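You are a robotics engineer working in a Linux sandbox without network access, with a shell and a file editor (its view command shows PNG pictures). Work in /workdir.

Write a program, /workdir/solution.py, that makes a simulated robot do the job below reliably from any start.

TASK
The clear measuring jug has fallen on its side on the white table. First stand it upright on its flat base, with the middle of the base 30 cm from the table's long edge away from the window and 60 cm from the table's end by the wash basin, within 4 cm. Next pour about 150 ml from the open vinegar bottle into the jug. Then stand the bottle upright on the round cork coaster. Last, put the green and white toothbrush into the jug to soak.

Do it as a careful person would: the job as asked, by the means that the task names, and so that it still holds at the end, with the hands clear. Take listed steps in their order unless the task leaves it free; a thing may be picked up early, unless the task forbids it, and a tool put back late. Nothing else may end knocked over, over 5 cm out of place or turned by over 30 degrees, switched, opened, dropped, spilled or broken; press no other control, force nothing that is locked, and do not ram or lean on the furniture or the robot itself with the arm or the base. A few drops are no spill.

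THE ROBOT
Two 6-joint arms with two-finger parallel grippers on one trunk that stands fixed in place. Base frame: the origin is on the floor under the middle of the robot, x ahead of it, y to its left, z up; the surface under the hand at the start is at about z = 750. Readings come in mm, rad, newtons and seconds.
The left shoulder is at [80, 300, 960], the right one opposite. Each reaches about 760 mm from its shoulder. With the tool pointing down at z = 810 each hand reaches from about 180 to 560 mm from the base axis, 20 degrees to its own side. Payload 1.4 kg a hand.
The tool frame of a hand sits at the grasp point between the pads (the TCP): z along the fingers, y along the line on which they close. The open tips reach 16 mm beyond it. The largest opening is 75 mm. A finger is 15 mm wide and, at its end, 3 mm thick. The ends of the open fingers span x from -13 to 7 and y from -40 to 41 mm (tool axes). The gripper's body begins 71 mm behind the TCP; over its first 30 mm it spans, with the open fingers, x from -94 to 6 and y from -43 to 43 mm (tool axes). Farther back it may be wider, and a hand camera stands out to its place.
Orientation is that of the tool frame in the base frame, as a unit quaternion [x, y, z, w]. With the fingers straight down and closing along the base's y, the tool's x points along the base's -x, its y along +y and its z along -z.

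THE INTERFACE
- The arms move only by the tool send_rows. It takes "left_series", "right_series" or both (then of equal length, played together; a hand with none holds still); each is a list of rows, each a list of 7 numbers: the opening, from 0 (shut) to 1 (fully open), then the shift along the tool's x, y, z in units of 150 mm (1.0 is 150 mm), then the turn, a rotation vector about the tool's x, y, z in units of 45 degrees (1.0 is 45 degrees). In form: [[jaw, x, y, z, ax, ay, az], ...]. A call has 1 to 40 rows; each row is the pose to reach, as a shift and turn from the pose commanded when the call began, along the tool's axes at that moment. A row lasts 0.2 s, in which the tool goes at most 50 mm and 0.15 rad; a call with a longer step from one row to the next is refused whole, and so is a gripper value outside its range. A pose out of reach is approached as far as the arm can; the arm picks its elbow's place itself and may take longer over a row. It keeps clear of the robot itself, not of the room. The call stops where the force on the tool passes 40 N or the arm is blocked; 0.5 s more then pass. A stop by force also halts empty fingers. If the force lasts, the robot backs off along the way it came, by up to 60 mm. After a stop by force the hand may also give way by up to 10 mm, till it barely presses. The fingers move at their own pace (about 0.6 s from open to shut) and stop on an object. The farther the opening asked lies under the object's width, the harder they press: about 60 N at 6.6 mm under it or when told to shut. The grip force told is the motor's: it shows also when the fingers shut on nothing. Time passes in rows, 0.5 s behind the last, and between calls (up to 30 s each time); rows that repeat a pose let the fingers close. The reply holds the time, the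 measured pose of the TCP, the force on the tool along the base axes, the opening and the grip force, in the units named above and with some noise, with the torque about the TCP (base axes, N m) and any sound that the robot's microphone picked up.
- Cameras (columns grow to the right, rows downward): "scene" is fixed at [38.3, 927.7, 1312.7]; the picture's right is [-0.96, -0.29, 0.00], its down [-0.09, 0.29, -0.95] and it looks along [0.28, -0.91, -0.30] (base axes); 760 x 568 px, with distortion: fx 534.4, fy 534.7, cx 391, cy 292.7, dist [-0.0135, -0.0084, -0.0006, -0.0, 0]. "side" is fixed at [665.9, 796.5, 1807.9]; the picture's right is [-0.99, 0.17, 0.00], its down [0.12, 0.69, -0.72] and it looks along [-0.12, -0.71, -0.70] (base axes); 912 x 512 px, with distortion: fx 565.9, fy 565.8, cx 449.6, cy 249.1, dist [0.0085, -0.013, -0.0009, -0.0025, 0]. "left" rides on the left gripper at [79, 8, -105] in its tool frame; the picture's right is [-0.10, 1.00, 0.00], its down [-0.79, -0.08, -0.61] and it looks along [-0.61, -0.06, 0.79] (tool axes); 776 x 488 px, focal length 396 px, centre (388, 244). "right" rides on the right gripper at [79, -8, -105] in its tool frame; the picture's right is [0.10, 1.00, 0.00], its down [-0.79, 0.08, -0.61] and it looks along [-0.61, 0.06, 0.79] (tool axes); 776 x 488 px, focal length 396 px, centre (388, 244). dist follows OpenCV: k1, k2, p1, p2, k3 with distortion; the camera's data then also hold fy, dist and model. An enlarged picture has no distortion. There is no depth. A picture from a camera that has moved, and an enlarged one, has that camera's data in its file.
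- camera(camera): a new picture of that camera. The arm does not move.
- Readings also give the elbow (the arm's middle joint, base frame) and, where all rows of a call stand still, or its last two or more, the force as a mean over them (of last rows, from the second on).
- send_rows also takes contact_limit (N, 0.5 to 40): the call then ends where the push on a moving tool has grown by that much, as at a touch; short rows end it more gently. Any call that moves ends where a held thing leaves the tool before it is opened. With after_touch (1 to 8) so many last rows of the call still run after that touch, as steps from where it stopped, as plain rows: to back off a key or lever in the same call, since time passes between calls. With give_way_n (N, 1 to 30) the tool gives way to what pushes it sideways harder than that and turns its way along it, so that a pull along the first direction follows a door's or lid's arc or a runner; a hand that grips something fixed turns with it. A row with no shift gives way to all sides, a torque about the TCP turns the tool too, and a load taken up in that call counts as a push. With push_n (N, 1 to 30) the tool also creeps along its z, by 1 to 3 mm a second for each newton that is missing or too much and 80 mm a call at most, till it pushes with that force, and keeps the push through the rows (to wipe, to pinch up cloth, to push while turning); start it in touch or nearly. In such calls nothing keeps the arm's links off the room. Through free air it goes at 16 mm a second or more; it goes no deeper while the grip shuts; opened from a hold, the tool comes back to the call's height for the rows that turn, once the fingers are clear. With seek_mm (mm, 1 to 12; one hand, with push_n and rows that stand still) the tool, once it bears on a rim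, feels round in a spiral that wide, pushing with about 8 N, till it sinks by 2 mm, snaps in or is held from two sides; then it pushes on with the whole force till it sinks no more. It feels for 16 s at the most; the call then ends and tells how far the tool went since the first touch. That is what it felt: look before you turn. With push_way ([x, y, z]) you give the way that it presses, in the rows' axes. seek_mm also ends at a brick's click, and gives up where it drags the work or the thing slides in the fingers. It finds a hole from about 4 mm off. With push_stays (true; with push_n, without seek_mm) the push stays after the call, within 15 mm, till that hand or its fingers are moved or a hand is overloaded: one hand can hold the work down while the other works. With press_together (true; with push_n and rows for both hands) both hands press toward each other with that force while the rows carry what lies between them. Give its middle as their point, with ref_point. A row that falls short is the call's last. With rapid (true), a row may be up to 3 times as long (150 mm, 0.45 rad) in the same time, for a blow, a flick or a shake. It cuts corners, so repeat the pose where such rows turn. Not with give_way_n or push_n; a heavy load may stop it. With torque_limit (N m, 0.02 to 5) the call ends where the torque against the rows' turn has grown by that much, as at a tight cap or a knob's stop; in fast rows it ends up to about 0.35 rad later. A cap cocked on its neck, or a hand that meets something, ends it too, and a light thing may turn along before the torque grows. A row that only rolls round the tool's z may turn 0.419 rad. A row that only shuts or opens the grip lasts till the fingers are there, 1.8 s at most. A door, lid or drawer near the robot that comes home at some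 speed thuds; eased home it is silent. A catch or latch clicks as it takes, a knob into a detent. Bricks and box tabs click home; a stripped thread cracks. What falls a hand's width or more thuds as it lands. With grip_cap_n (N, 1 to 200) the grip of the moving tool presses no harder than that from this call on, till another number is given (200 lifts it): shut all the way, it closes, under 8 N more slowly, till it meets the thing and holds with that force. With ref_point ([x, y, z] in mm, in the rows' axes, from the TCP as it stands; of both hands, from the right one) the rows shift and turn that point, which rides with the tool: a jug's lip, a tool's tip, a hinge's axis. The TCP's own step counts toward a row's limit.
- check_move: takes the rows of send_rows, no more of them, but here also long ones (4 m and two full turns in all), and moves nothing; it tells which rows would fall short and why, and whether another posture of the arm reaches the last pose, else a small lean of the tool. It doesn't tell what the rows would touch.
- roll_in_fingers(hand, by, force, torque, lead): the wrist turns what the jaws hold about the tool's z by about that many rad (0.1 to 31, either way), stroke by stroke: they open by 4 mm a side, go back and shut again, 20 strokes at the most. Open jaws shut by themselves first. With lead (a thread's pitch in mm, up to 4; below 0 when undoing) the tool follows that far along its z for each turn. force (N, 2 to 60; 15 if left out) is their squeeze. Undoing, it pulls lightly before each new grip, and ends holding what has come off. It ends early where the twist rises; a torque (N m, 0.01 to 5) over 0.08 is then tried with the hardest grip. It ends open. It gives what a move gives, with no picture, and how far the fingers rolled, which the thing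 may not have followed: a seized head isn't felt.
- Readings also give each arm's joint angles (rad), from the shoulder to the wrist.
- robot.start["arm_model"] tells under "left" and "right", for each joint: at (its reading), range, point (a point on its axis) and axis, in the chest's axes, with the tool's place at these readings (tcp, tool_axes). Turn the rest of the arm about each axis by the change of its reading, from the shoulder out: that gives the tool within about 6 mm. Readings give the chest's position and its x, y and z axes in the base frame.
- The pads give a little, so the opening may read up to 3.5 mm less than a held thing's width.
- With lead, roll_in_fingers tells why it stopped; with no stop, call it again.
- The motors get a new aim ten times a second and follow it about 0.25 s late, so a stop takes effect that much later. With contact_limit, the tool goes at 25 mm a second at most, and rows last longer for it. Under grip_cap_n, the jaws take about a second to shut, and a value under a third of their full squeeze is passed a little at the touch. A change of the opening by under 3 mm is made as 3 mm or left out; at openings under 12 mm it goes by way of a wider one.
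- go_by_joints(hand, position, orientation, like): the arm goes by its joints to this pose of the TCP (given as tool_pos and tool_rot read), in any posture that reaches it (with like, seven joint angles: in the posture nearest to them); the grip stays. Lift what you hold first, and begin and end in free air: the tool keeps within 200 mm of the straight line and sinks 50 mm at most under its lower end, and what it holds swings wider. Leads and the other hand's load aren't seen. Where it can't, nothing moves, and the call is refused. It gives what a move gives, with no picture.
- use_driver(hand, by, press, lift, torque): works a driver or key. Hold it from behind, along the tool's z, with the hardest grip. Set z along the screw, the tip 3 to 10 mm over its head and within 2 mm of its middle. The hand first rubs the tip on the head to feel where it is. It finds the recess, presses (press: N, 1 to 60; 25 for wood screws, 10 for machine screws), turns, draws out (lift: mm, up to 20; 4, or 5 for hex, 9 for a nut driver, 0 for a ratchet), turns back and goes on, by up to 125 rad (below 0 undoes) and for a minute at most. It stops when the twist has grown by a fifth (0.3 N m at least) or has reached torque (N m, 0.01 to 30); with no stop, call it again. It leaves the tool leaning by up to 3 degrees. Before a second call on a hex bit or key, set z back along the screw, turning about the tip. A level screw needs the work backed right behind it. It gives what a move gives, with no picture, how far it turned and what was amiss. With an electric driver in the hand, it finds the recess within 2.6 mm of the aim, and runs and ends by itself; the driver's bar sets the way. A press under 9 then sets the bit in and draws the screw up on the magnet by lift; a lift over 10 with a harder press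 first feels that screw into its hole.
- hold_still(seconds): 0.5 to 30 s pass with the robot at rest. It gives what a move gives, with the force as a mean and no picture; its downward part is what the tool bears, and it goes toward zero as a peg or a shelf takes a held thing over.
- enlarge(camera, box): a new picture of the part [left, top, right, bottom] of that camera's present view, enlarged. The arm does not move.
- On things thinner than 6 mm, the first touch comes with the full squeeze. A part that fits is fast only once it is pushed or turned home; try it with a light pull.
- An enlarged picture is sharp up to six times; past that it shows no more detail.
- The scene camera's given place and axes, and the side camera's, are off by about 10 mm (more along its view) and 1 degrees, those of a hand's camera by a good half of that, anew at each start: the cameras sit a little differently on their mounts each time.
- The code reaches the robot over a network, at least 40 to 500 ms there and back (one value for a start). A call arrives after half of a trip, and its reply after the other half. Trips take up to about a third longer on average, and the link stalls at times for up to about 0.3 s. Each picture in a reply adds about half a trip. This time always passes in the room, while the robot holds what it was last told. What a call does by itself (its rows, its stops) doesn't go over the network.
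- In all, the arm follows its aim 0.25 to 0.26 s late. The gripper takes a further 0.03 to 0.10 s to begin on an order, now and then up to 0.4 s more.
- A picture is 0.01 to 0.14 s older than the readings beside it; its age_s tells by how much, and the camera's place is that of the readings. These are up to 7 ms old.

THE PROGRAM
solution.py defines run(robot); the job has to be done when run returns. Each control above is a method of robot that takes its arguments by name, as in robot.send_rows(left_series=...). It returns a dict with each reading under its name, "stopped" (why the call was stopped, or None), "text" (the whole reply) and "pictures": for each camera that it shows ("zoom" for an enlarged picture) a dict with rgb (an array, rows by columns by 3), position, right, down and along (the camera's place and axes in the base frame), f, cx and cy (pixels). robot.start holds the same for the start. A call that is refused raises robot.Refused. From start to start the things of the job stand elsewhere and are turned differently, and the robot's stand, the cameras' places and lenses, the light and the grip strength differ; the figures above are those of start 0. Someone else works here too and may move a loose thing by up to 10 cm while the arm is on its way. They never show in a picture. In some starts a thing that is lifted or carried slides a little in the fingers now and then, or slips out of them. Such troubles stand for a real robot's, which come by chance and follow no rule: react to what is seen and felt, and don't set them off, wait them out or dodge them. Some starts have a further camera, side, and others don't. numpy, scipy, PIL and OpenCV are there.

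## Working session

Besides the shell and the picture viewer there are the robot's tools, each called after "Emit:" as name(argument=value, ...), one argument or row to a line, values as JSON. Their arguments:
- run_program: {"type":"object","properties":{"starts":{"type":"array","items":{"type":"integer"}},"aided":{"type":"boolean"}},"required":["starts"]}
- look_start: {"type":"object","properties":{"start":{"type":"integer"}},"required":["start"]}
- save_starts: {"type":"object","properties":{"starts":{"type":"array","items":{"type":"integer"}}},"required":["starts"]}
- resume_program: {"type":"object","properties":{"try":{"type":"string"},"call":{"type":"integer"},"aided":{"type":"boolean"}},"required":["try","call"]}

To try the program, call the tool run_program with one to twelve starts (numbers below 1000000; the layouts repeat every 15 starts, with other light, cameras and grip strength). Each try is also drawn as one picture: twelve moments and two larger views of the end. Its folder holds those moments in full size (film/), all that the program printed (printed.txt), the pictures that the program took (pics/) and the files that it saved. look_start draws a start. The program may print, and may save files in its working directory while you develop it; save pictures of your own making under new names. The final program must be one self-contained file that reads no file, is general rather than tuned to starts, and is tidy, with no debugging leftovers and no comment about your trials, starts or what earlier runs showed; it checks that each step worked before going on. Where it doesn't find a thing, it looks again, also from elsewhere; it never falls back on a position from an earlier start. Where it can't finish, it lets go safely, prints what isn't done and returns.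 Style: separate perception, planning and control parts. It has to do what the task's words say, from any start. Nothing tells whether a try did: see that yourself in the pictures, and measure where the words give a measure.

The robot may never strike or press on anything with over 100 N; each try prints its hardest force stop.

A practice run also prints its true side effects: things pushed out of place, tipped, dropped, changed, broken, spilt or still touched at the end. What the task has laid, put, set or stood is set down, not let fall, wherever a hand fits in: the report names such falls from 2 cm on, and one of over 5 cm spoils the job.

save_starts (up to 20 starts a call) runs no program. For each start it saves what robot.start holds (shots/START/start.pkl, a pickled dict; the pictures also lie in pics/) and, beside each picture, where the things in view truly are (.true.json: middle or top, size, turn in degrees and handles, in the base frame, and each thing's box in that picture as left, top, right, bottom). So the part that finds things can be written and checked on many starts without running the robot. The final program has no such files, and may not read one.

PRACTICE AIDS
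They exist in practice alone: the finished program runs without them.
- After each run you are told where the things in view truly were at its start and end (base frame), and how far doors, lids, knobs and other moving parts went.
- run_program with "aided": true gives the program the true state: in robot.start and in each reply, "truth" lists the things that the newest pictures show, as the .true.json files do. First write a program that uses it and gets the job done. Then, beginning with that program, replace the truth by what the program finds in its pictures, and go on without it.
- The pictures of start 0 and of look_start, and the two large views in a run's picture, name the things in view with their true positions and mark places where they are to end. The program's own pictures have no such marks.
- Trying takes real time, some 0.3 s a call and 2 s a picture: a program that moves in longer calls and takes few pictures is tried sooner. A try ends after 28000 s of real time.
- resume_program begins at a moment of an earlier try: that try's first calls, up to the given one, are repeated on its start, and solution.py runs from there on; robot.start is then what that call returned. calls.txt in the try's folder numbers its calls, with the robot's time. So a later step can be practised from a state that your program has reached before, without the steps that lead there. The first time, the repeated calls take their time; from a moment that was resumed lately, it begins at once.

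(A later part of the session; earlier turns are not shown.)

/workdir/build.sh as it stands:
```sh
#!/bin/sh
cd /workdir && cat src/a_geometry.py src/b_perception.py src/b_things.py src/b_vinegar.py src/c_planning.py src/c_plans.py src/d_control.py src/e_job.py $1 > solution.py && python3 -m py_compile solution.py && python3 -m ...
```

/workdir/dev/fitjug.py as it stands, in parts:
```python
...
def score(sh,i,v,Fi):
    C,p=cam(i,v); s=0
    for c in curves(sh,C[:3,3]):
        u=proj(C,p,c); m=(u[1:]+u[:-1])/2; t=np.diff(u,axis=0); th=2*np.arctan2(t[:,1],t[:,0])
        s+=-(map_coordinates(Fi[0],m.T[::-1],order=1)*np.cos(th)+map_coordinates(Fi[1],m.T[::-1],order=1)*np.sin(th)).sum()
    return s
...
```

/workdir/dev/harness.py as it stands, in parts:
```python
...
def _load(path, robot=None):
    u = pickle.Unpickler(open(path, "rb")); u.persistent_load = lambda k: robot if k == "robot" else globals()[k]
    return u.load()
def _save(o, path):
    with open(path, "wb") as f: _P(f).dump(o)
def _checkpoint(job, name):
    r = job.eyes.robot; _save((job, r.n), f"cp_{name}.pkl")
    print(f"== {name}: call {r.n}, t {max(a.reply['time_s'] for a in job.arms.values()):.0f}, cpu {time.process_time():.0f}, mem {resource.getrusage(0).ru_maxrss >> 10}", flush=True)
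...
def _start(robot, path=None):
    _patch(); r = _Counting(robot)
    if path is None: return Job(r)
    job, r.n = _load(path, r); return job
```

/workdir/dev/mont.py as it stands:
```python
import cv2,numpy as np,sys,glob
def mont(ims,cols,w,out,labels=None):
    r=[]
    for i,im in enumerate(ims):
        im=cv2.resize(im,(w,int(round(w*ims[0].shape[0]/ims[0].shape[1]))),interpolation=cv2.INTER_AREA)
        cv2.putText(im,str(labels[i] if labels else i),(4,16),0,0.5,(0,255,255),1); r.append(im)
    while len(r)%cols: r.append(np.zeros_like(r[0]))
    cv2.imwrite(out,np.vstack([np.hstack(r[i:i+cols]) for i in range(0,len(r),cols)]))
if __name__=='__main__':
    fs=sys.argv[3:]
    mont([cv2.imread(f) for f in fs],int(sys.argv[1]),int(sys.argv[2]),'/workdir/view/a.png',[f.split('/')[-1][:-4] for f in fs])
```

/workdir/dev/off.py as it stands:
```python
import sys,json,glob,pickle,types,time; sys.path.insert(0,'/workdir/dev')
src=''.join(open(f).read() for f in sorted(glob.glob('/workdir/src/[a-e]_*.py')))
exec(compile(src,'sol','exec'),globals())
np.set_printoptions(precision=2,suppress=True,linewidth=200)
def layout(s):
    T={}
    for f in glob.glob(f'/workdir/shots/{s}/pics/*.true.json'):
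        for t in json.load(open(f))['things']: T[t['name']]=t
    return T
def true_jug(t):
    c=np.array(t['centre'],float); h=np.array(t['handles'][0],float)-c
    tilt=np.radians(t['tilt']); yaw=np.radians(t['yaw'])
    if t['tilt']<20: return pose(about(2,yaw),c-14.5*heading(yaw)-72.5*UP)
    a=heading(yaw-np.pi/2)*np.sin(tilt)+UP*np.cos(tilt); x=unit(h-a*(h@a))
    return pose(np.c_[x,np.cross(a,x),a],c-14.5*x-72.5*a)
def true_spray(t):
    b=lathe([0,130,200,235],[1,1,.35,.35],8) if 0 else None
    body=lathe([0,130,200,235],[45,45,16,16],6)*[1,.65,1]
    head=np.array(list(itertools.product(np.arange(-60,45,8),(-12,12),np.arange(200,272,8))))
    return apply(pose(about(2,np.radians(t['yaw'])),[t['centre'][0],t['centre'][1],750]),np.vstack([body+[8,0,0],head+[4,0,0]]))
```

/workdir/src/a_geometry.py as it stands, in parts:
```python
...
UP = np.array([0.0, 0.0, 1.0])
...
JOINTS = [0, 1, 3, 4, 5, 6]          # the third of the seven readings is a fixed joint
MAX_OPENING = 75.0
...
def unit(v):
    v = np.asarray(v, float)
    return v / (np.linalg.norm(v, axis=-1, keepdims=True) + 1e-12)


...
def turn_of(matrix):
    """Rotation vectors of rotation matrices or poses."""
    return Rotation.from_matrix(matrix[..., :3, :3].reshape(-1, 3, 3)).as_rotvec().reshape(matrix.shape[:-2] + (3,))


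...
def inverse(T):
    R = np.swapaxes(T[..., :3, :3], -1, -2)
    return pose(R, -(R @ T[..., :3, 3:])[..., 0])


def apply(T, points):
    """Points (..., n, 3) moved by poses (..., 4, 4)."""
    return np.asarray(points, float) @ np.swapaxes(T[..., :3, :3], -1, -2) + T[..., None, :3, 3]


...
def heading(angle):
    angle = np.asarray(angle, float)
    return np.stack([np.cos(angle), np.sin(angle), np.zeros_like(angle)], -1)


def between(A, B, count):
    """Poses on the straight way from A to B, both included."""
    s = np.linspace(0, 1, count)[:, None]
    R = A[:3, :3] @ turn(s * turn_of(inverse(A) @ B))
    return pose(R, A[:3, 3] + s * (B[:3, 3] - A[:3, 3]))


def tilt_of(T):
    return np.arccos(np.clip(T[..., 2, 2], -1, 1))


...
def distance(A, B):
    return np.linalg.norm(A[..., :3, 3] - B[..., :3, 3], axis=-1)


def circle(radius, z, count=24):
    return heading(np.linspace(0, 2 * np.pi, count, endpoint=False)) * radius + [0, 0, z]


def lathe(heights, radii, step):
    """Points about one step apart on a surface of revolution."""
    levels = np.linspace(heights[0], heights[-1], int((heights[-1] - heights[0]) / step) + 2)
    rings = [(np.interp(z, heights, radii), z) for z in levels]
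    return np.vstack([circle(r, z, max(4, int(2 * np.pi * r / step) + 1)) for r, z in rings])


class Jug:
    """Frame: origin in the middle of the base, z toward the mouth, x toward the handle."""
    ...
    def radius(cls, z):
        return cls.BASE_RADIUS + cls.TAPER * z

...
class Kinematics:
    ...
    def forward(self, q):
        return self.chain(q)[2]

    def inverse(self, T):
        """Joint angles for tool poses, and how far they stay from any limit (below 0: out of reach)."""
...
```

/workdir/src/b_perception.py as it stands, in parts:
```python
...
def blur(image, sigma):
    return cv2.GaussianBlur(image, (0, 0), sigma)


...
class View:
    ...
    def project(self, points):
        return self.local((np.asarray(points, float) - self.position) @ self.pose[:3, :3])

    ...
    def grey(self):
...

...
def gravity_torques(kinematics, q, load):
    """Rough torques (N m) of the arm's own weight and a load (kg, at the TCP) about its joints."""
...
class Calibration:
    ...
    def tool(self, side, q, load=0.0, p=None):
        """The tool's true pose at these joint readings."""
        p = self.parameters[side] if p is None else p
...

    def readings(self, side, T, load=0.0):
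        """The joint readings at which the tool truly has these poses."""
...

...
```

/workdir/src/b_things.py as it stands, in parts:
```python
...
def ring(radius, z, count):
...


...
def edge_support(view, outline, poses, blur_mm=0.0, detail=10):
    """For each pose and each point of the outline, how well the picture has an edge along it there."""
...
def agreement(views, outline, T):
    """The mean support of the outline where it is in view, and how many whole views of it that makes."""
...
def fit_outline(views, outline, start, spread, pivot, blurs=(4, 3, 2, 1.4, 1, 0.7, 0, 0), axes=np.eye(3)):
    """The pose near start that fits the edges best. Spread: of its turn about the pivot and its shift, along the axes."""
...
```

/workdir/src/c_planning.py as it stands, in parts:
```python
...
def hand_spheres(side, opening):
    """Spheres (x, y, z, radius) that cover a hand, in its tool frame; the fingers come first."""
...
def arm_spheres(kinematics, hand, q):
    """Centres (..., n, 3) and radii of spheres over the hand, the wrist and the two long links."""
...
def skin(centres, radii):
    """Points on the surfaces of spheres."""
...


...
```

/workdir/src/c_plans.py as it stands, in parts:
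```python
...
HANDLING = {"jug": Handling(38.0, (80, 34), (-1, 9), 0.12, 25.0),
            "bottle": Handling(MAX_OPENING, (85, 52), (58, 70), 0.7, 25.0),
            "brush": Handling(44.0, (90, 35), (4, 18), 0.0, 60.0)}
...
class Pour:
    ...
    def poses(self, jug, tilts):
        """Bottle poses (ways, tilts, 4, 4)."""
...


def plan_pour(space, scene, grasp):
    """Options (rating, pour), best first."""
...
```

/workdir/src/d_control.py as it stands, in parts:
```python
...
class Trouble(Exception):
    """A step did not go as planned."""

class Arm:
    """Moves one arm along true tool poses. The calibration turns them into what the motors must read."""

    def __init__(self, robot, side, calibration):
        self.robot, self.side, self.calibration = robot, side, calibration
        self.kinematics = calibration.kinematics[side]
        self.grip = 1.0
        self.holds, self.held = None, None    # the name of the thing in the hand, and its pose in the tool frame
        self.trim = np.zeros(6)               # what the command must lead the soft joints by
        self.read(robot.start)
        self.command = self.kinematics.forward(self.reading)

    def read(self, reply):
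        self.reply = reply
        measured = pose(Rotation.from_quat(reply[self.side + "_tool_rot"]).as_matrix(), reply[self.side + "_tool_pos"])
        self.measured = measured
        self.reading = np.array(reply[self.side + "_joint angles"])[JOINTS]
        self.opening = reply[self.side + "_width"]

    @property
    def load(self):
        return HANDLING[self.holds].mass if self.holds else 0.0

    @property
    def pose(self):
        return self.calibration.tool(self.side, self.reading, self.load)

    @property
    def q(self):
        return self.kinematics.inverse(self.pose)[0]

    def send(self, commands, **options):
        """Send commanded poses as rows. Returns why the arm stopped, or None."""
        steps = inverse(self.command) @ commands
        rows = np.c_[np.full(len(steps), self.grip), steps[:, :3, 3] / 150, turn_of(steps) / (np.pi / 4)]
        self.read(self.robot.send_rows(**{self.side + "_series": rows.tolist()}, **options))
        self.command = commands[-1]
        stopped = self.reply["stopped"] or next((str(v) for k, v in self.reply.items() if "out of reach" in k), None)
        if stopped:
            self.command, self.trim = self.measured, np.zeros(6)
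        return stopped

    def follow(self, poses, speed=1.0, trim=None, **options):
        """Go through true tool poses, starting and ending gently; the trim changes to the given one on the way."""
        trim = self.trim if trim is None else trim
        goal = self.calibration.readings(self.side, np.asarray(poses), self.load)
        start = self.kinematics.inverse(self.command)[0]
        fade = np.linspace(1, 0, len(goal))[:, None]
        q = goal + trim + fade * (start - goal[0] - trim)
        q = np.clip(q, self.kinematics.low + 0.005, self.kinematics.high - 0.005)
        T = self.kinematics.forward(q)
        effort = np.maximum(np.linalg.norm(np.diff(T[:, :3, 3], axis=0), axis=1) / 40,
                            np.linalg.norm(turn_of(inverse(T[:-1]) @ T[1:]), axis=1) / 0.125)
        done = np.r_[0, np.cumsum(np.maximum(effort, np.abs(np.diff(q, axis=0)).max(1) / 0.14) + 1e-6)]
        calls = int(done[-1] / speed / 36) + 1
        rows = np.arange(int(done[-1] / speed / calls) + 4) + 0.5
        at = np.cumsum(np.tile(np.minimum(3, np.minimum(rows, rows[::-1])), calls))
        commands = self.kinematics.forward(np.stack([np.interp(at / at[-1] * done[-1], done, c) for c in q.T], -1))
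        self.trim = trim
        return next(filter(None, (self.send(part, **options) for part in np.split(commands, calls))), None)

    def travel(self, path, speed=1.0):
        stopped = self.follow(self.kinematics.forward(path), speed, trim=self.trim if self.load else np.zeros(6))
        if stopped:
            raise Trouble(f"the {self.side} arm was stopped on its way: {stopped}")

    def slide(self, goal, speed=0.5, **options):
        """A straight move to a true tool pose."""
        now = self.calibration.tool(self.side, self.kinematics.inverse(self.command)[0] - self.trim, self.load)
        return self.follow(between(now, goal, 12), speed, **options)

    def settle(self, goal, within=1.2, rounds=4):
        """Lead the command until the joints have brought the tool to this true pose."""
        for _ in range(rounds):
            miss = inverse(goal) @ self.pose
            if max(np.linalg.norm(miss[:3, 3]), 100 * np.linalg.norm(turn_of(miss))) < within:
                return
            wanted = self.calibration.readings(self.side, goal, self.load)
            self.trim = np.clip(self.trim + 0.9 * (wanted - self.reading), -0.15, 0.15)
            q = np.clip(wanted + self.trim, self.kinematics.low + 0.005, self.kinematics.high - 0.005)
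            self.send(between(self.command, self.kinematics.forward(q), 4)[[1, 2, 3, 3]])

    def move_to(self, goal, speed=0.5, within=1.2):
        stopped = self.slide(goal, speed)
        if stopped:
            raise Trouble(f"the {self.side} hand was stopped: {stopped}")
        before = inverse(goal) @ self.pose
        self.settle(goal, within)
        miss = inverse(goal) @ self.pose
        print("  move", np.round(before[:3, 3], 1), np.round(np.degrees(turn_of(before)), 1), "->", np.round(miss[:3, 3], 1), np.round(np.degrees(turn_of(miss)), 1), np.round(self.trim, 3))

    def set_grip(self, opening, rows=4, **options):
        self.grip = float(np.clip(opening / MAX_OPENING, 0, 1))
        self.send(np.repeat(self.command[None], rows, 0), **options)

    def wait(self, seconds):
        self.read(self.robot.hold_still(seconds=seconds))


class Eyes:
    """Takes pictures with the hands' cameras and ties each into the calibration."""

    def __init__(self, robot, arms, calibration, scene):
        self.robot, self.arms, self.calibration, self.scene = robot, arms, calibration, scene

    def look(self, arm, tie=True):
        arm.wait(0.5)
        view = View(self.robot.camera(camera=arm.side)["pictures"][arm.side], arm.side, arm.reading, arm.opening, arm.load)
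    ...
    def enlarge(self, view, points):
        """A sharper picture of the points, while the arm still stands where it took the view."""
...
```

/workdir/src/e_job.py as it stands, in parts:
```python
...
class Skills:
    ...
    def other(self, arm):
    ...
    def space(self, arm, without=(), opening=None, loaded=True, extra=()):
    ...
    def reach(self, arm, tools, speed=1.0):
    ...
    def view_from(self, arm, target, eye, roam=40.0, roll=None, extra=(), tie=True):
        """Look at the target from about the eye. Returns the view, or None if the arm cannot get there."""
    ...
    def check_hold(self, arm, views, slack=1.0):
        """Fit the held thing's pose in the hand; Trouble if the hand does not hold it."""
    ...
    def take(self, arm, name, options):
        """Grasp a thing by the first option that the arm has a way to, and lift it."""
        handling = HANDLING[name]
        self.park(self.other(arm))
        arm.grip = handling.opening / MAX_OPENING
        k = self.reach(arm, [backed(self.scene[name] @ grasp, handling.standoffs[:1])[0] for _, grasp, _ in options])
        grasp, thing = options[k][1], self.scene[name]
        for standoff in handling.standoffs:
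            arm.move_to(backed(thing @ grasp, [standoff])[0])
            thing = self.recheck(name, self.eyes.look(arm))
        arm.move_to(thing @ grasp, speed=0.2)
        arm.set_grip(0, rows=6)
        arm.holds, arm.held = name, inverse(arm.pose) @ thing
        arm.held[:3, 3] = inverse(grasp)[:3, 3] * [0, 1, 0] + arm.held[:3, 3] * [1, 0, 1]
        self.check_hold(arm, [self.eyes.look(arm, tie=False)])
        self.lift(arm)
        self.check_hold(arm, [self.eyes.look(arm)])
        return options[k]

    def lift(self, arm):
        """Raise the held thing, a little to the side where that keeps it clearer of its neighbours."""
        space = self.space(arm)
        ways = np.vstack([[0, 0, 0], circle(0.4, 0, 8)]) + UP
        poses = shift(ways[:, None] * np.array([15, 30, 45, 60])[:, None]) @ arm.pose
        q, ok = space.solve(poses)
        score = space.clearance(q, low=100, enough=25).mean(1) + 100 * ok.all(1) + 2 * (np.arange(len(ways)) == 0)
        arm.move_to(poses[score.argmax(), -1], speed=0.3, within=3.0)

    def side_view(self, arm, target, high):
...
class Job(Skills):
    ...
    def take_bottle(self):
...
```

```bash
cd /workdir && cp -r src /workdir/dev/src_bak1 && python3 - <<'EOF'
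s=open('src/d_control.py').read()
a=s.index('class Arm:'); b=s.index('class Eyes:')
new='''class Arm:
    """Moves one arm along true tool poses. The calibration turns them into what the motors must read."""
    STIFFNESS = np.array([80, 80, 80, 10, 10, 10.0])                  # N m per rad
    DRAG = np.array([0.0025, 0.001, 0.001, 0.001, 0.004, 0.004])      # rad lost to friction without any torque

    def __init__(self, robot, side, calibration):
        self.robot, self.side, self.calibration = robot, side, calibration
        self.kinematics = calibration.kinematics[side]
        self.grip, self.load = 1.0, 0.0       # the opening asked for, and the kg that the hand bears
        self.holds, self.held = None, None    # the name of the thing in the hand, and its pose in the tool frame
        self.trim = np.zeros(6)               # what the joints need beyond the lead that is reckoned for them
        self.read(robot.start)
        self.aim = self.reading
        self.command = self.kinematics.forward(self.reading)

    def read(self, reply):
        self.reply = reply
        self.reading = np.array(reply[self.side + "_joint angles"])[JOINTS]
        self.opening = reply[self.side + "_width"]

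    @property
    def pose(self):
        return self.calibration.tool(self.side, self.reading, self.load)

    @property
    def q(self):
        return self.kinematics.inverse(self.pose)[0]

    def lead(self, q, load):
        """By how much the command must lead the soft joints to bear a load, and to overcome their friction."""
        own, total = gravity_torques(self.kinematics, q, 0.0), gravity_torques(self.kinematics, q, load)
        return (own - total) / self.STIFFNESS, self.DRAG + 0.07 * np.abs(total) / self.STIFFNESS

    def commanded(self, q):
        return self.kinematics.forward(np.clip(q, self.kinematics.low + 0.005, self.kinematics.high - 0.005))

    def send(self, commands, **options):
        """Send commanded poses as rows. Returns why the arm stopped, or None."""
        steps = inverse(self.command) @ commands
        rows = np.c_[np.full(len(steps), self.grip), steps[:, :3, 3] / 150, turn_of(steps) / (np.pi / 4)]
        self.read(self.robot.send_rows(**{self.side + "_series": rows.tolist()}, **options))
        self.command = commands[-1]
        stopped = self.reply["stopped"] or next((str(v) for k, v in self.reply.items() if "out of reach" in k), None)
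        if stopped:
            self.regain_command()
        return stopped

    def regain_command(self):
        """A stop replaces the commanded pose by one that is not told: give the arm a known one where it stands."""
        if self.opening < 1.5:
            self.load = 0.0
        self.aim, self.trim = self.reading, np.zeros(6)
        self.command = self.commanded(self.reading + 0.85 * self.lead(self.reading, self.load)[0])
        try:
            self.read(self.robot.go_by_joints(hand=self.side, position=self.command[:3, 3].tolist(),
                                              orientation=Rotation.from_matrix(self.command[:3, :3]).as_quat().tolist(),
                                              like=self.reply[self.side + "_joint angles"]))
        except self.robot.Refused:
            pass

    def drive(self, q, sag, friction, **options):
        """One call through joint readings, each led against the load and against friction."""
        way, ways = np.zeros(6), []
        for step in np.diff(np.vstack([self.reading, q]), axis=0):
            way = np.clip(way + np.clip(step / 0.002, -0.7, 0.7), -1, 1)
            ways.append(way)
        led = q + self.trim + sag + np.array(ways) * friction
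        if np.abs(sag[-1]).max() > 0.04:
            # the robot takes an arm that rests far from its command as blocked: let friction bear some of the load
            eased = led[-1] - (way + 0.5 * np.sign(sag[-1])) * friction[-1] * [0, 1, 1, 1, 0, 0]
            led = np.vstack([led, led[-1], led[-1], eased])
        commands = self.commanded(led)
        first = between(self.command, commands[0], int(row_count(self.command, commands[0])) + 2)[1:-1]
        self.aim = q[-1]
        return self.send(np.concatenate([first, commands]), **options)

    def follow(self, poses, speed=1.0, loads=None, **options):
        """Go through true tool poses, starting and ending gently. Returns why the arm stopped, or None."""
        loads = np.full(len(poses), self.load) if loads is None else loads
        q = self.calibration.readings(self.side, poses, loads)
        q += np.linspace(1, 0, len(q))[:, None] * (self.reading - q[0])
        sag, friction = self.lead(q, loads)
        T = self.kinematics.forward(q + sag)
        done = np.r_[0, np.cumsum(np.maximum(row_count(T[:-1], T[1:]), np.abs(np.diff(q, axis=0)).max(1) / 0.14) + 1e-6)]
        calls = int(done[-1] / speed / 30) + 1
        rows = np.arange(int(done[-1] / speed / calls) + 4) + 0.5
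        at = np.cumsum(np.tile(np.minimum(3, np.minimum(rows, rows[::-1])), calls))
        table = np.stack([np.interp(at / at[-1] * done[-1], done, c) for c in np.c_[q, sag, friction, loads].T], -1)
        for part in np.split(table, calls):
            self.load = part[-1, 18]
            stopped = self.drive(*np.split(part[:, :18], 3, axis=1), **options)
            if stopped:
                return stopped
        return None

    def run(self, poses, speed=1.0, loads=None):
        stopped = self.follow(poses, speed, loads)
        if stopped:
            raise Trouble(f"the {self.side} arm was stopped: {stopped}")

    def travel(self, path, speed=1.0):
        self.trim = np.zeros(6)
        self.run(self.kinematics.forward(path), speed)

    def slide(self, goal, speed=0.5):
        """A straight move to a true tool pose."""
        self.run(between(self.pose, goal, 12), speed)

    def learn(self):
        """Take in by how much the last move fell short in free air: as weight, as far as that explains it."""
        self.trim = np.clip(self.trim + self.aim - self.reading, -0.06, 0.06)
        self.aim = self.reading
        if self.load > 0.2:
            per_kg, friction = self.lead(self.reading, 1.0)
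            more = (per_kg / friction ** 2) @ self.trim / ((per_kg / friction ** 2) @ per_kg)
            self.load, self.trim = self.load + more, self.trim - more * per_kg

    def move_to(self, goal, speed=0.5, within=1.2, rounds=4):
        """A straight move, repeated until the soft joints have brought the tool to this true pose."""
        log = []
        for _ in range(rounds):
            self.slide(goal, speed)
            self.learn()
            miss = inverse(goal) @ self.pose
            log.append(round(max(np.linalg.norm(miss[:3, 3]), 100 * np.linalg.norm(turn_of(miss))), 1))  # DEBUG
            if max(np.linalg.norm(miss[:3, 3]), 100 * np.linalg.norm(turn_of(miss))) < within:
                break
        print("  move", *log, "load %.2f" % self.load)  # DEBUG

    def set_grip(self, opening, rows=4, **options):
        self.grip = float(np.clip(opening / MAX_OPENING, 0, 1))
        self.send(np.repeat(self.command[None], rows, 0), **options)

    def wait(self, seconds):
        self.read(self.robot.hold_still(seconds=seconds))


def row_count(A, B):
    """How many rows the steps between poses take, with some room to spare."""
    return np.maximum(distance(A, B) / 40, np.linalg.norm(turn_of(inverse(A) @ B), axis=-1) / 0.12)


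'''
open('src/d_control.py','w').write(s[:a]+new+s[b:])

s=open('src/e_job.py').read()
s=s.replace('''        arm.move_to(poses[score.argmax(), -1], speed=0.3, within=3.0)
''','''        way = np.concatenate([np.repeat(arm.pose[None], 6, 0), poses[score.argmax()]])
        arm.run(way, 0.3, np.minimum(np.arange(len(way)) / 5, 1) * HANDLING[arm.holds].mass)
        arm.learn()
        print("  lifted", np.round((arm.pose - way[-1])[:3, 3]), "load %.2f" % arm.load)  # DEBUG
''')
s=s.replace('''        self.check_hold(arm, [self.eyes.look(arm, tie=False)])
        self.lift(arm)
        self.check_hold(arm, [self.eyes.look(arm)])
''','''        self.lift(arm)
        self.check_hold(arm, [self.eyes.look(arm)], 0.3 if name == "bottle" else 1.0)
''')
open('src/e_job.py','w').write(s)
s=open('src/c_plans.py').read()
s=s.replace('(58, 70), 0.7, 25.0)','(58, 70), 0.62, 25.0)')
open('src/c_plans.py','w').write(s)
s=open('dev/harness.py').read()
s=s.replace('''    job, r.n = _load(path, r); return job''','''    job, r.n = _load(path, r)
    for a in job.arms.values():
        if "load" not in vars(a): a.load, a.aim, a.trim = 0.0, a.reading, np.zeros(6)
    return job''')
open('dev/harness.py','w').write(s)
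EOF
cat > dev/r1.py <<'EOF'
def run(robot):
    job = _start(robot, "/workdir/runs/009_start11/cp_jug.pkl")
    try:
        job.take_bottle(); _checkpoint(job, "bottle")
        arm = job.arms["left"]; scene = job.scene; jug = scene["jug"]
        options = plan_pour(job.space(arm, opening=66, loaded=False), scene, inverse(arm.held))
        t = time.process_time()
        k = job.reach(arm, [p.poses(jug, np.array([0.0]))[0] @ inverse(arm.held) for _, p in options], 0.6)
        pour = options[k][1]; print("way", np.degrees(pour.way), options[k][0], k, time.process_time() - t)
        tools = lambda a, b: pour.poses(jug, np.radians(np.linspace(a, b, 12))) @ inverse(arm.held)
        swept = skin(*arm_spheres(arm.kinematics, hand_spheres("left", 66), arm.kinematics.inverse(tools(0, 100))[0]))
        helper = job.other(arm); target = jug[:3, 3] + [0, 0, 40]
        toward = unit((helper.kinematics.base - target) * [1, 1, 0])
        view = job.view_from(helper, target, target + 250 * toward + 110 * UP, roam=40.0, extra=[swept])
        base = apply(jug, lathe([0, 45], [55, 55], 10))
        job.eyes.enlarge(view, base); job.pour = pour
        arm.learn(); arm.run(tools(0, 65), 0.4); arm.learn(); arm.move_to(tools(0, 65)[-1], 0.2, 3.0)
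        _checkpoint(job, "pour")
        last = 65
        for tilt in (72, 76, 78, 80, 81, 82, 83, 84, 85, 86, 87, 88, 89, 90):
            arm.run(tools(last, tilt), 0.1); last = tilt
            miss = (arm.pose - tools(0, tilt)[-1])[:3, 3]; arm.learn()
            arm.wait(1.5)
            print(tilt, np.degrees(tilt_of(arm.pose @ arm.held)).round(1), miss.round(), round(arm.load, 3), arm.reply.get("sound"), [k for k in arm.reply if not k.startswith(("left", "right", "chest", "stop", "t", "pic"))])
            view = job.eyes.look(helper, tie=False); job.eyes.enlarge(view, base)
        arm.run(tools(last, 0), 0.5); job.eyes.enlarge(job.eyes.look(helper, tie=False), base)
        _checkpoint(job, "poured")
    finally:
        _save(_SENDS, "sends.pkl")
EOF
./build.sh "dev/harness.py dev/r1.py"
```

```text
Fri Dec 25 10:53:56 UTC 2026
```

Emit:
resume_program(
  try="009_start11",
  call=93,
)

```text
start 11: the program ran to its end; ended at 396 s after 104 calls; force stops 0; side effects: vinegar is still touched; picture: runs/014_start11/film.png
truly, at the start (base frame, mm): measuring jug middle [473.0, -83.0, 798.0], turned -81.0 degrees; white table top [770.0, -40.0, 750.0], turned -90.0 degrees; vinegar bottle middle [609.0, 269.0, 866.0], turned 9.0 degrees; coaster middle [554.0, 427.0, 753.0], turned 107.0 degrees; old toothbrush middle [428.0, -261.0, 758.0], turned -98.0 degrees; lid middle [461.0, 320.0, 759.0], turned -90.0 degrees; spray bottle trigger middle [611.0, -308.0, 975.0], turned to -0.0 degrees (shut 0.0, open 20.0); spray bottle middle [646.0, -320.0, 885.0], turned -20.0 degrees; blue cold water paddle middle [800.0, 398.0, 950.0], turned to -0.0 degrees (shut 0.0, open 20.0); dispenser plug middle [720.0, -575.0, 930.0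], turned 180.0 degrees; bar of soap middle [699.0, -20.0, 765.0], turned -90.0 degrees
truly, at the end (base frame, mm): measuring jug middle [566.0, 96.0, 822.0], turned -3.0 degrees; white table top [770.0, -40.0, 750.0], turned -90.0 degrees; vinegar bottle middle [588.0, 227.0, 914.0], turned -50.0 degrees; coaster middle [554.0, 427.0, 753.0], turned 107.0 degrees; old toothbrush middle [428.0, -261.0, 758.0], turned -98.0 degrees; lid middle [461.0, 320.0, 759.0], turned -90.0 degrees; blue cold water paddle middle [800.0, 398.0, 950.0], turned to -0.0 degrees (shut 0.0, open 20.0); bar of soap middle [699.0, -20.0, 765.0], turned -90.0 degrees; red hot water paddle middle [804.0, 501.0, 950.0], turned to -0.0 degrees (shut 0.0, open 20.0); drip tray grille middle [832.0, 452.0, 778.0], turned -92.0 degrees; drip tray middle [832.0, 452.0, 768.0], turned -92.0 degrees; grey and yellow cloth middle [923.0, 173.0, 761.0], its own corners [[841.0, 240.0, 753.0], [792.0, 245.0, 753.0], [900.0, 278.0, 753.0], [832.0, 205.0, 758.0]], 32% lying open; spray bottle trigger middle [611.0, -308.0, 975.0], turned to -0.0 degrees (shut 0.0, open 20.0); spray bottle middle [646.0, -320.0, 885.0], turned -20.0 degrees; water dispenser middle [940.0, 447.0, 942.0], turned -92.0 degrees; dry dropping middle [827.0, 520.0, 1135.0], turned -39.0 degrees
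truly, parts that move: spray bottle trigger turns from 0 (shut) to 20 (open) degrees: -0 at the start, -0 to -0 on the way, -0 at the end; blue cold water paddle turns from 0 (shut) to 20 (open) degrees: -0 at the start, -0 to -0 on the way, -0 at the end; red hot water paddle turns from 0 (shut) to 20 (open) degrees: -0 at the start, -0 to -0 on the way, -0 at the end
  move 2.7 2.4 1.3 1.8 load 0.00
  recheck bottle [7.5 0.8 0. ] 0.41 0.69 [ 0. -0.  0.]
  move 2.9 2.4 1.5 2.5 load 0.00
  recheck bottle [-7.3  0.9  0. ] 0.47 0.64 [ 0. -0.  0.]
  move 2.2 2.0 3.6 0.8 load 0.00
  lifted [-1.  1. -4.] load 0.66
  hold bottle [-2.7  0.5  1.9] [-0.5  0.6  1.1] 0.64 0.28 63.4
== bottle: call 115, t 263, cpu 7, mem 294
way 255.00000000000003 1.2990805465508855 0 0.7757698809999996
  move 6.3 2.8 load 0.80
== pour: call 123, t 290, cpu 11, mem 302
72 72.3 [-1.  1.  1.] 0.781 None []
76 76.1 [ 0. -1.  1.] 0.766 None []
78 77.9 [-0.  0. -1.] 0.778 None []
80 80.3 [1. 0. 0.] 0.75 None []
81 80.9 [-1. -1. -1.] 0.768 None []
82 82.1 [-0.  1. -0.] 0.761 None []
83 83.1 [-0.  1. -1.] 0.771 None []
84 84.2 [ 0. -0.  2.] 0.748 None []
85 85.0 [ 0. -0.  1.] 0.752 None []
86 86.0 [ 1. -0.  1.] 0.737 None []
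87 87.0 [-2.  0. -4.] 0.761 None []
88 88.4 [1. 1. 1.] 0.712 None []
89 89.0 [0. 1. 1.] 0.712 None []
90 90.3 [ 1. -1.  3.] 0.661 None []
== poured: call 197, t 395, cpu 14, mem 302
```

```bash
cd /workdir; ls runs/014_start11/pics | grep zoom.png | tr '\n' ' '; python3 dev/mont.py 4 480 $(ls runs/014_start11/pics/*zoom.png | tail -16)
```

```text
149_zoom.png 158_zoom.png 164_zoom.png 169_zoom.png 174_zoom.png 180_zoom.png 185_zoom.png 191_zoom.png 196_zoom.png 201_zoom.png 207_zoom.png 212_zoom.png 217_zoom.png 223_zoom.png 228_zoom.png 232_zoom.png 
```

View /workdir/view/a.png

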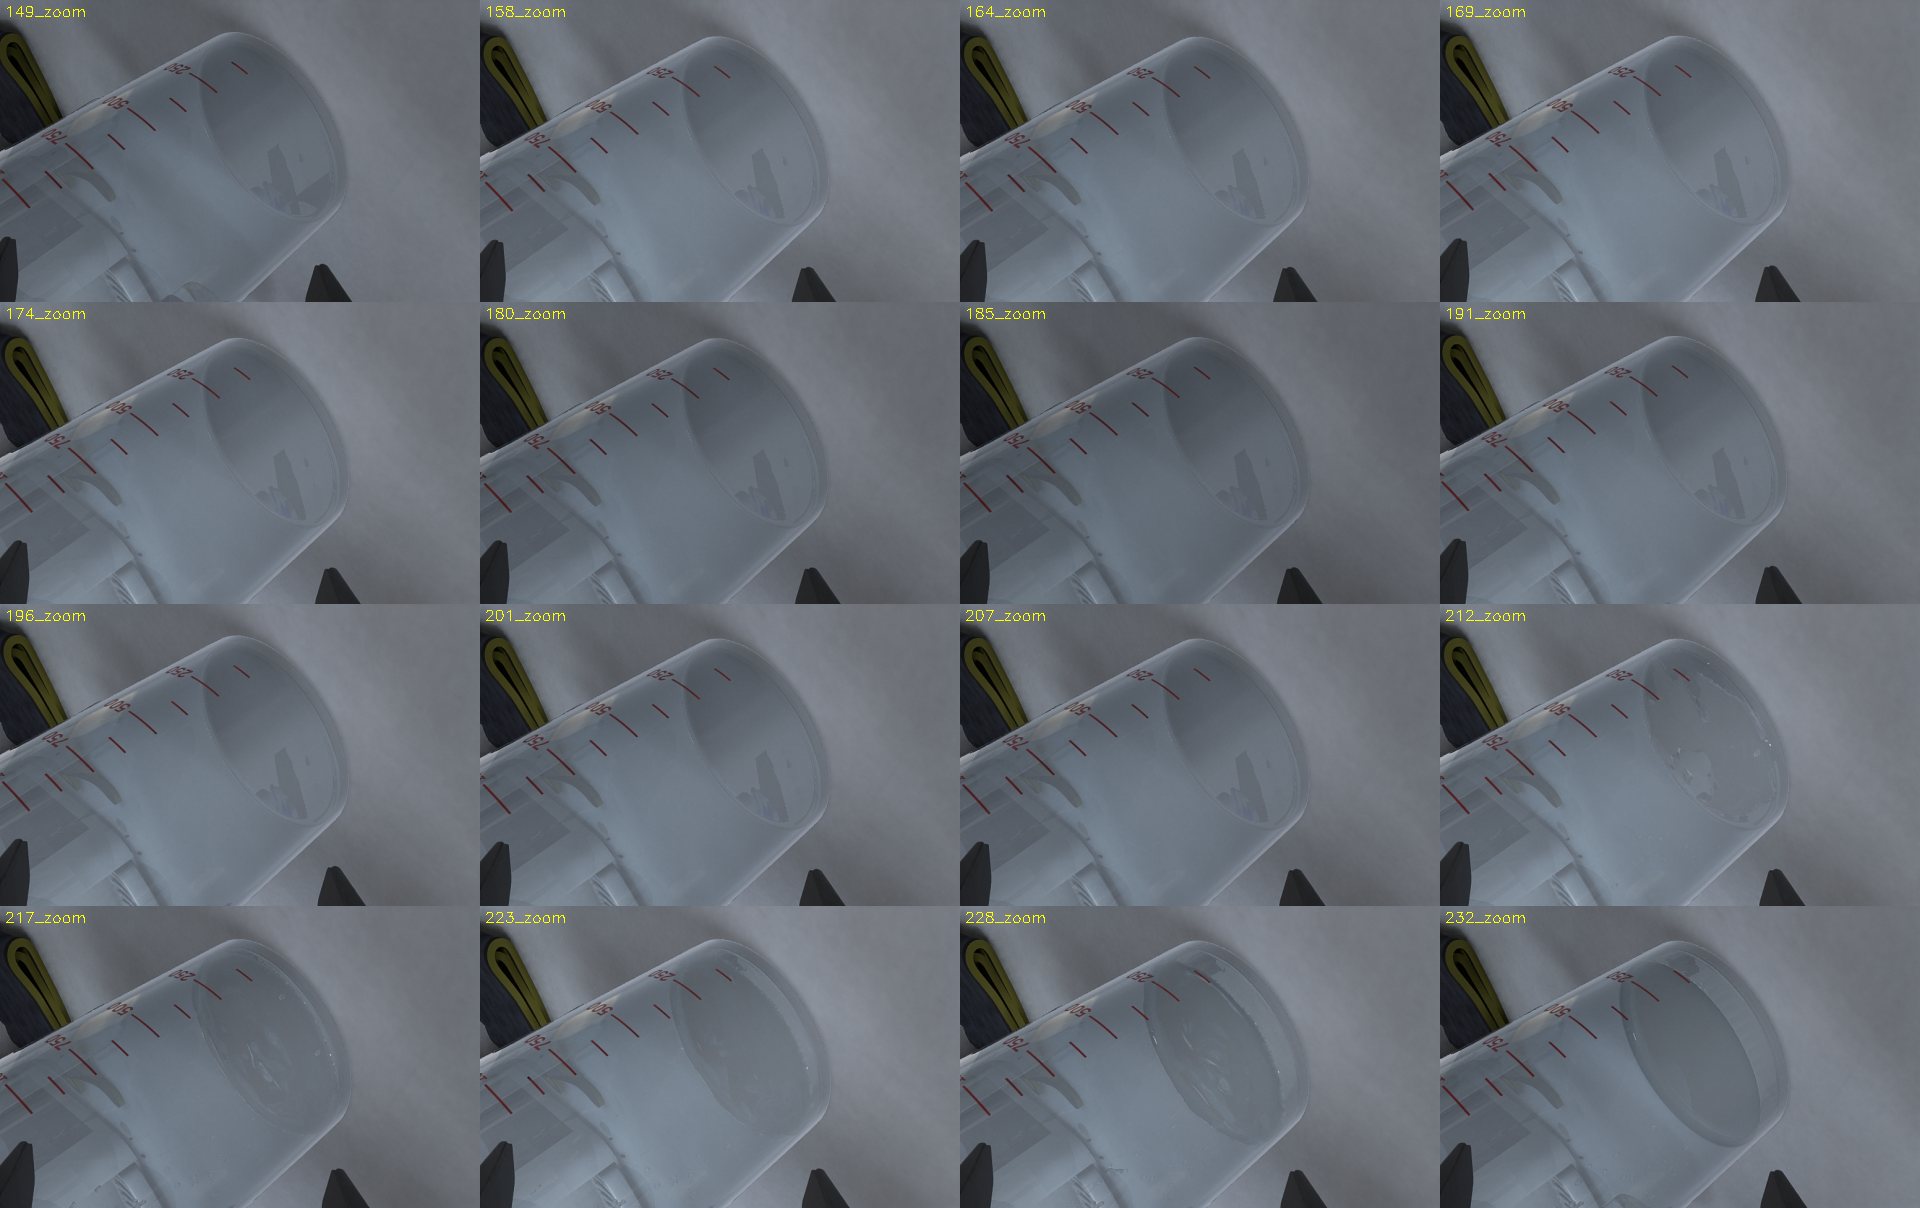

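```bash
cd /workdir && ls -l --time-style=full-iso runs/014_start11/pics/*.png | awk '{print $7,$9}' | cut -c1-8,19- | sed 's/runs.014_start11.pics.//' | sed -n '1,200p' | tr '\n' ' ' | cut -c1-3000; ls -l --time-style=full-iso runs/014_start11/views runs/014_start11/*.pkl | awk '{print $7,$9}' | cut -c1-8,19- | tr '\n' ' '
```

```text
00:00:00 118_left.png 00:00:00 127_left.png 00:00:00 134_left.png 00:00:00 143_left.png 00:00:00 148_right.png 00:00:00 149_zoom.png 00:00:00 157_right.png 00:00:00 158_zoom.png 00:00:00 162_right.png 00:00:00 164_zoom.png 00:00:00 168_right.png 00:00:00 169_zoom.png 00:00:00 173_right.png 00:00:00 174_zoom.png 00:00:00 179_right.png 00:00:00 180_zoom.png 00:00:00 184_right.png 00:00:00 185_zoom.png 00:00:00 189_right.png 00:00:00 191_zoom.png 00:00:00 195_right.png 00:00:00 196_zoom.png 00:00:00 200_right.png 00:00:00 201_zoom.png 00:00:00 206_right.png 00:00:00 207_zoom.png 00:00:00 211_right.png 00:00:00 212_zoom.png 00:00:00 216_right.png 00:00:00 217_zoom.png 00:00:00 222_right.png 00:00:00 223_zoom.png 00:00:00 227_right.png 00:00:00 228_zoom.png 00:00:00 231_right.png 00:00:00 232_zoom.png 
11:03:01 runs/014_start11/cp_bottle.pkl 11:04:02 runs/014_start11/cp_pour.pkl 11:28:39 runs/014_start11/cp_poured.pkl 11:28:39 runs/014_start11/sends.pkl       11:02:18 0101.pkl 11:02:33 0107.pkl 11:03:01 0115.pkl 11:03:29 0119.pkl 11:03:36 0120.pkl 11:04:20 0127.pkl 11:04:23 0128.pkl 11:04:37 0132.pkl 11:04:40 0133.pkl 11:04:53 0137.pkl 11:04:55 0138.pkl 11:05:44 0142.pkl 11:05:48 0143.pkl 11:06:43 0147.pkl 11:06:46 0148.pkl 11:07:35 0152.pkl 11:07:38 0153.pkl 11:08:29 0157.pkl 11:08:33 0158.pkl 11:09:27 0162.pkl 11:09:30 0163.pkl 11:10:18 0167.pkl 11:10:21 0168.pkl 11:11:16 0172.pkl 11:11:19 0173.pkl 11:14:12 0177.pkl 11:14:29 0178.pkl 11:18:10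 0182.pkl 11:18:27 0183.pkl 11:22:12 0187.pkl 11:22:30 0188.pkl 11:26:33 0192.pkl 11:26:53 0193.pkl 11:28:36 0196.pkl 11:28:39 0197.pkl 
```

View /workdir/runs/014_start11/pics/232_zoom.png

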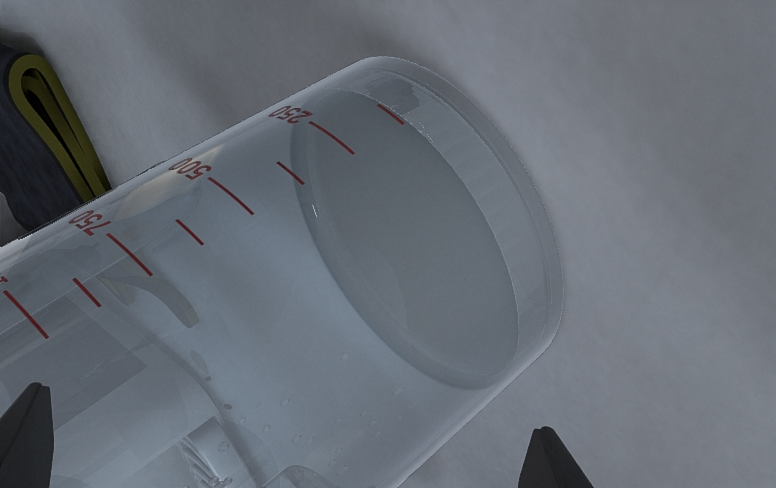

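```bash
cd /workdir && cat > dev/l1.py <<'EOF'
exec(open('/workdir/dev/off.py').read())
exec(open('/workdir/dev/harness.py').read())
import os
R='runs/014_start11/views/'; fs=sorted(os.listdir(R))
V=[(f,*_load(R+f)) for f in fs if f>='0119']
W=[v for v in V if v[1].whole is None]; Z=[v for v in V if v[1].whole is not None]
g0=W[0][1].grey
for f,v,sc,arms in W:
    print(f,np.round(cv2.phaseCorrelate(g0[:250]-blur(g0,6)[:250],v.grey[:250]-blur(v.grey,6)[:250])[0],2),(v.q-W[0][1].q)*1000, (v.pose-W[0][1].pose)[:3,3])
print(W[0][1].position-V[0][2]['jug'][:3,3], Z[0][1].f)
EOF
python3 dev/l1.py; cat runs/014_start11/pics/148_right.json | tr -d ' \n'; echo;  cat runs/014_start11/pics/231_right.json | tr -d ' \n'
```

```text
0119.pkl [ 0. -0.] [0. 0. 0. 0. 0. 0.] [0. 0. 0.]
0127.pkl [-1.31 -0.19] [ 2.  2.  2. -2.  0. -2.] [-0.01 -0.72 -1.14]
0132.pkl [-3.12 -0.2 ] [ 3.  3.  2. -2.  0. -2.] [-0.29 -0.47 -1.5 ]
0137.pkl [-3.08 -0.25] [ 3.  3.  4. -2.  0. -2.] [-0.61 -0.91 -1.9 ]
0142.pkl [-4.22 -0.37] [ 3.  3.  4. -2.  0. -2.] [-0.61 -0.91 -1.9 ]
0147.pkl [-4.1  -0.37] [ 3.  3.  4. -2.  0. -2.] [-0.61 -0.91 -1.9 ]
0152.pkl [-4.47 -0.44] [ 3.  5.  4. -3.  0. -2.] [-0.61 -0.91 -2.62]
0157.pkl [-5.04 -0.39] [ 3.  5.  4. -3.  2. -2.] [-0.68 -1.04 -2.49]
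0162.pkl [-4.88 -0.45] [ 3.  5.  6. -3.  2. -2.] [-1.   -1.48 -2.89]
0167.pkl [-5.03 -0.43] [ 5.  5.  6. -3.  2. -2.] [-1.5  -0.89 -2.89]
0172.pkl [-5.22 -0.52] [ 5.  5.  6. -3.  2. -2.] [-1.5  -0.89 -2.89]
0177.pkl [-5.46 -0.66] [ 5.  5.  6. -3.  2. -2.] [-1.5  -0.89 -2.89]
0182.pkl [-5.78 -0.63] [ 5.  7.  6. -3.  2. -2.] [-1.57 -0.99 -3.61]
0187.pkl [-5.68 -0.62] [ 5.  7.  6. -3.  2. -2.] [-1.57 -0.99 -3.61]
0192.pkl [-5.83 -0.66] [ 5.  7.  6. -5.  2. -2.] [-1.42 -0.78 -3.61]
0196.pkl [-5.99 -0.68] [ 5.  7.  6. -5.  2. -2.] [-1.42 -0.78 -3.61]
[-190.57 -159.85  150.58] 920.9
{"position":[363.3,-60.0,901.9],"right":[-0.5967,0.2598,-0.7593],"down":[-0.4718,0.6517,0.5938],"along":[0.6492,0.7125,-0.2663],"f":396.4,"cx":388.0,"cy":244.0,"age_s":0.104}
{"position":[361.5,-59.6,899.0],"right":[-0.5993,0.2518,-0.7598],"down":[-0.4723,0.6551,0.5897],"along":[0.6463,0.7123,-0.2737],"f":396.4,"cx":388.0,"cy":244.0,"age_s":0.115}
```

View /workdir/runs/014_start11/pics/227_right.png

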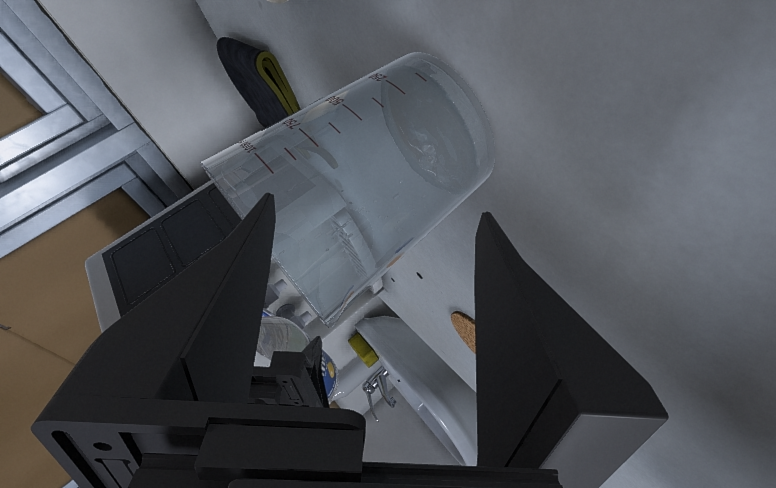

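```bash
cd /workdir && cat > dev/l2.py <<'EOF'
exec(open('/workdir/dev/off.py').read())
exec(open('/workdir/dev/harness.py').read())
import os
import matplotlib; matplotlib.use('Agg'); import matplotlib.pyplot as plt
R='runs/014_start11/views/'; fs=sorted(os.listdir(R))
V=[(f,*_load(R+f)) for f in fs if f>='0119']
Z=[v[1] for v in V if v[1].whole is not None]; ref=Z[0]; jug=V[0][2]['jug']
t=time.time(); T=fit_outline([ref.whole,ref],jug_body,jug,[0,0,0,3,3,1.5],(0,0,0),(2,1.4,1,.7,0,0)); print((T-jug)[:3,3],agreement([ref],jug_body,T),agreement([ref.whole],jug_body,T),time.time()-t)
H=np.arange(-2,50,0.25)
def profile(v,T):
    out=[]
    for h in H:
        s,px=edge_support(v,lambda e,n:[ring(Jug.radius(h)-Jug.WALL,h,72)],T[None]); out.append(s[0])
    return np.array(out)
eye=apply(inverse(T),[ref.position])[0]; c=heading((np.arange(72)+.5)*2*np.pi/72)@unit(eye*[1,1,0])
fig,ax=plt.subplots(4,4,figsize=(18,11))
for v,a in zip(Z,ax.ravel()):
    v.whole=ref.whole
    f=lambda v:(blur(v.grey,1)-blur(v.grey,5))*v.mask
    d,r=cv2.phaseCorrelate(f(ref),f(v)); v.centre=ref.centre+d
    P=profile(v,T); a.plot(H,P[:,c>0.3].mean(1),label='near'); a.plot(H,P[:,c<-0.3].mean(1),label='far'); a.plot(H,P.mean(1),'k'); a.set_title('%.2f'%r); a.set_ylim(-.2,.9); a.grid()
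plt.tight_layout(); plt.savefig('view/a.png',dpi=90)
im=Z[-1].rgb[...,::-1].copy()
for h,col in ((2,(0,255,0)),(20,(0,0,255))):
    for p in Z[-1].project(apply(T,circle(Jug.radius(h)-Jug.WALL,h,40))): cv2.circle(im,tuple(np.int32(p.round())),1,col,-1)
cv2.imwrite('view/b.png',im)
EOF
python3 dev/l2.py
```

```text
Traceback (most recent call last):
  File "/workdir/dev/l2.py", line 4, in <module>
    import matplotlib; matplotlib.use('Agg'); import matplotlib.pyplot as plt
    ^^^^^^^^^^^^^^^^^
ModuleNotFoundError: No module named 'matplotlib'
```

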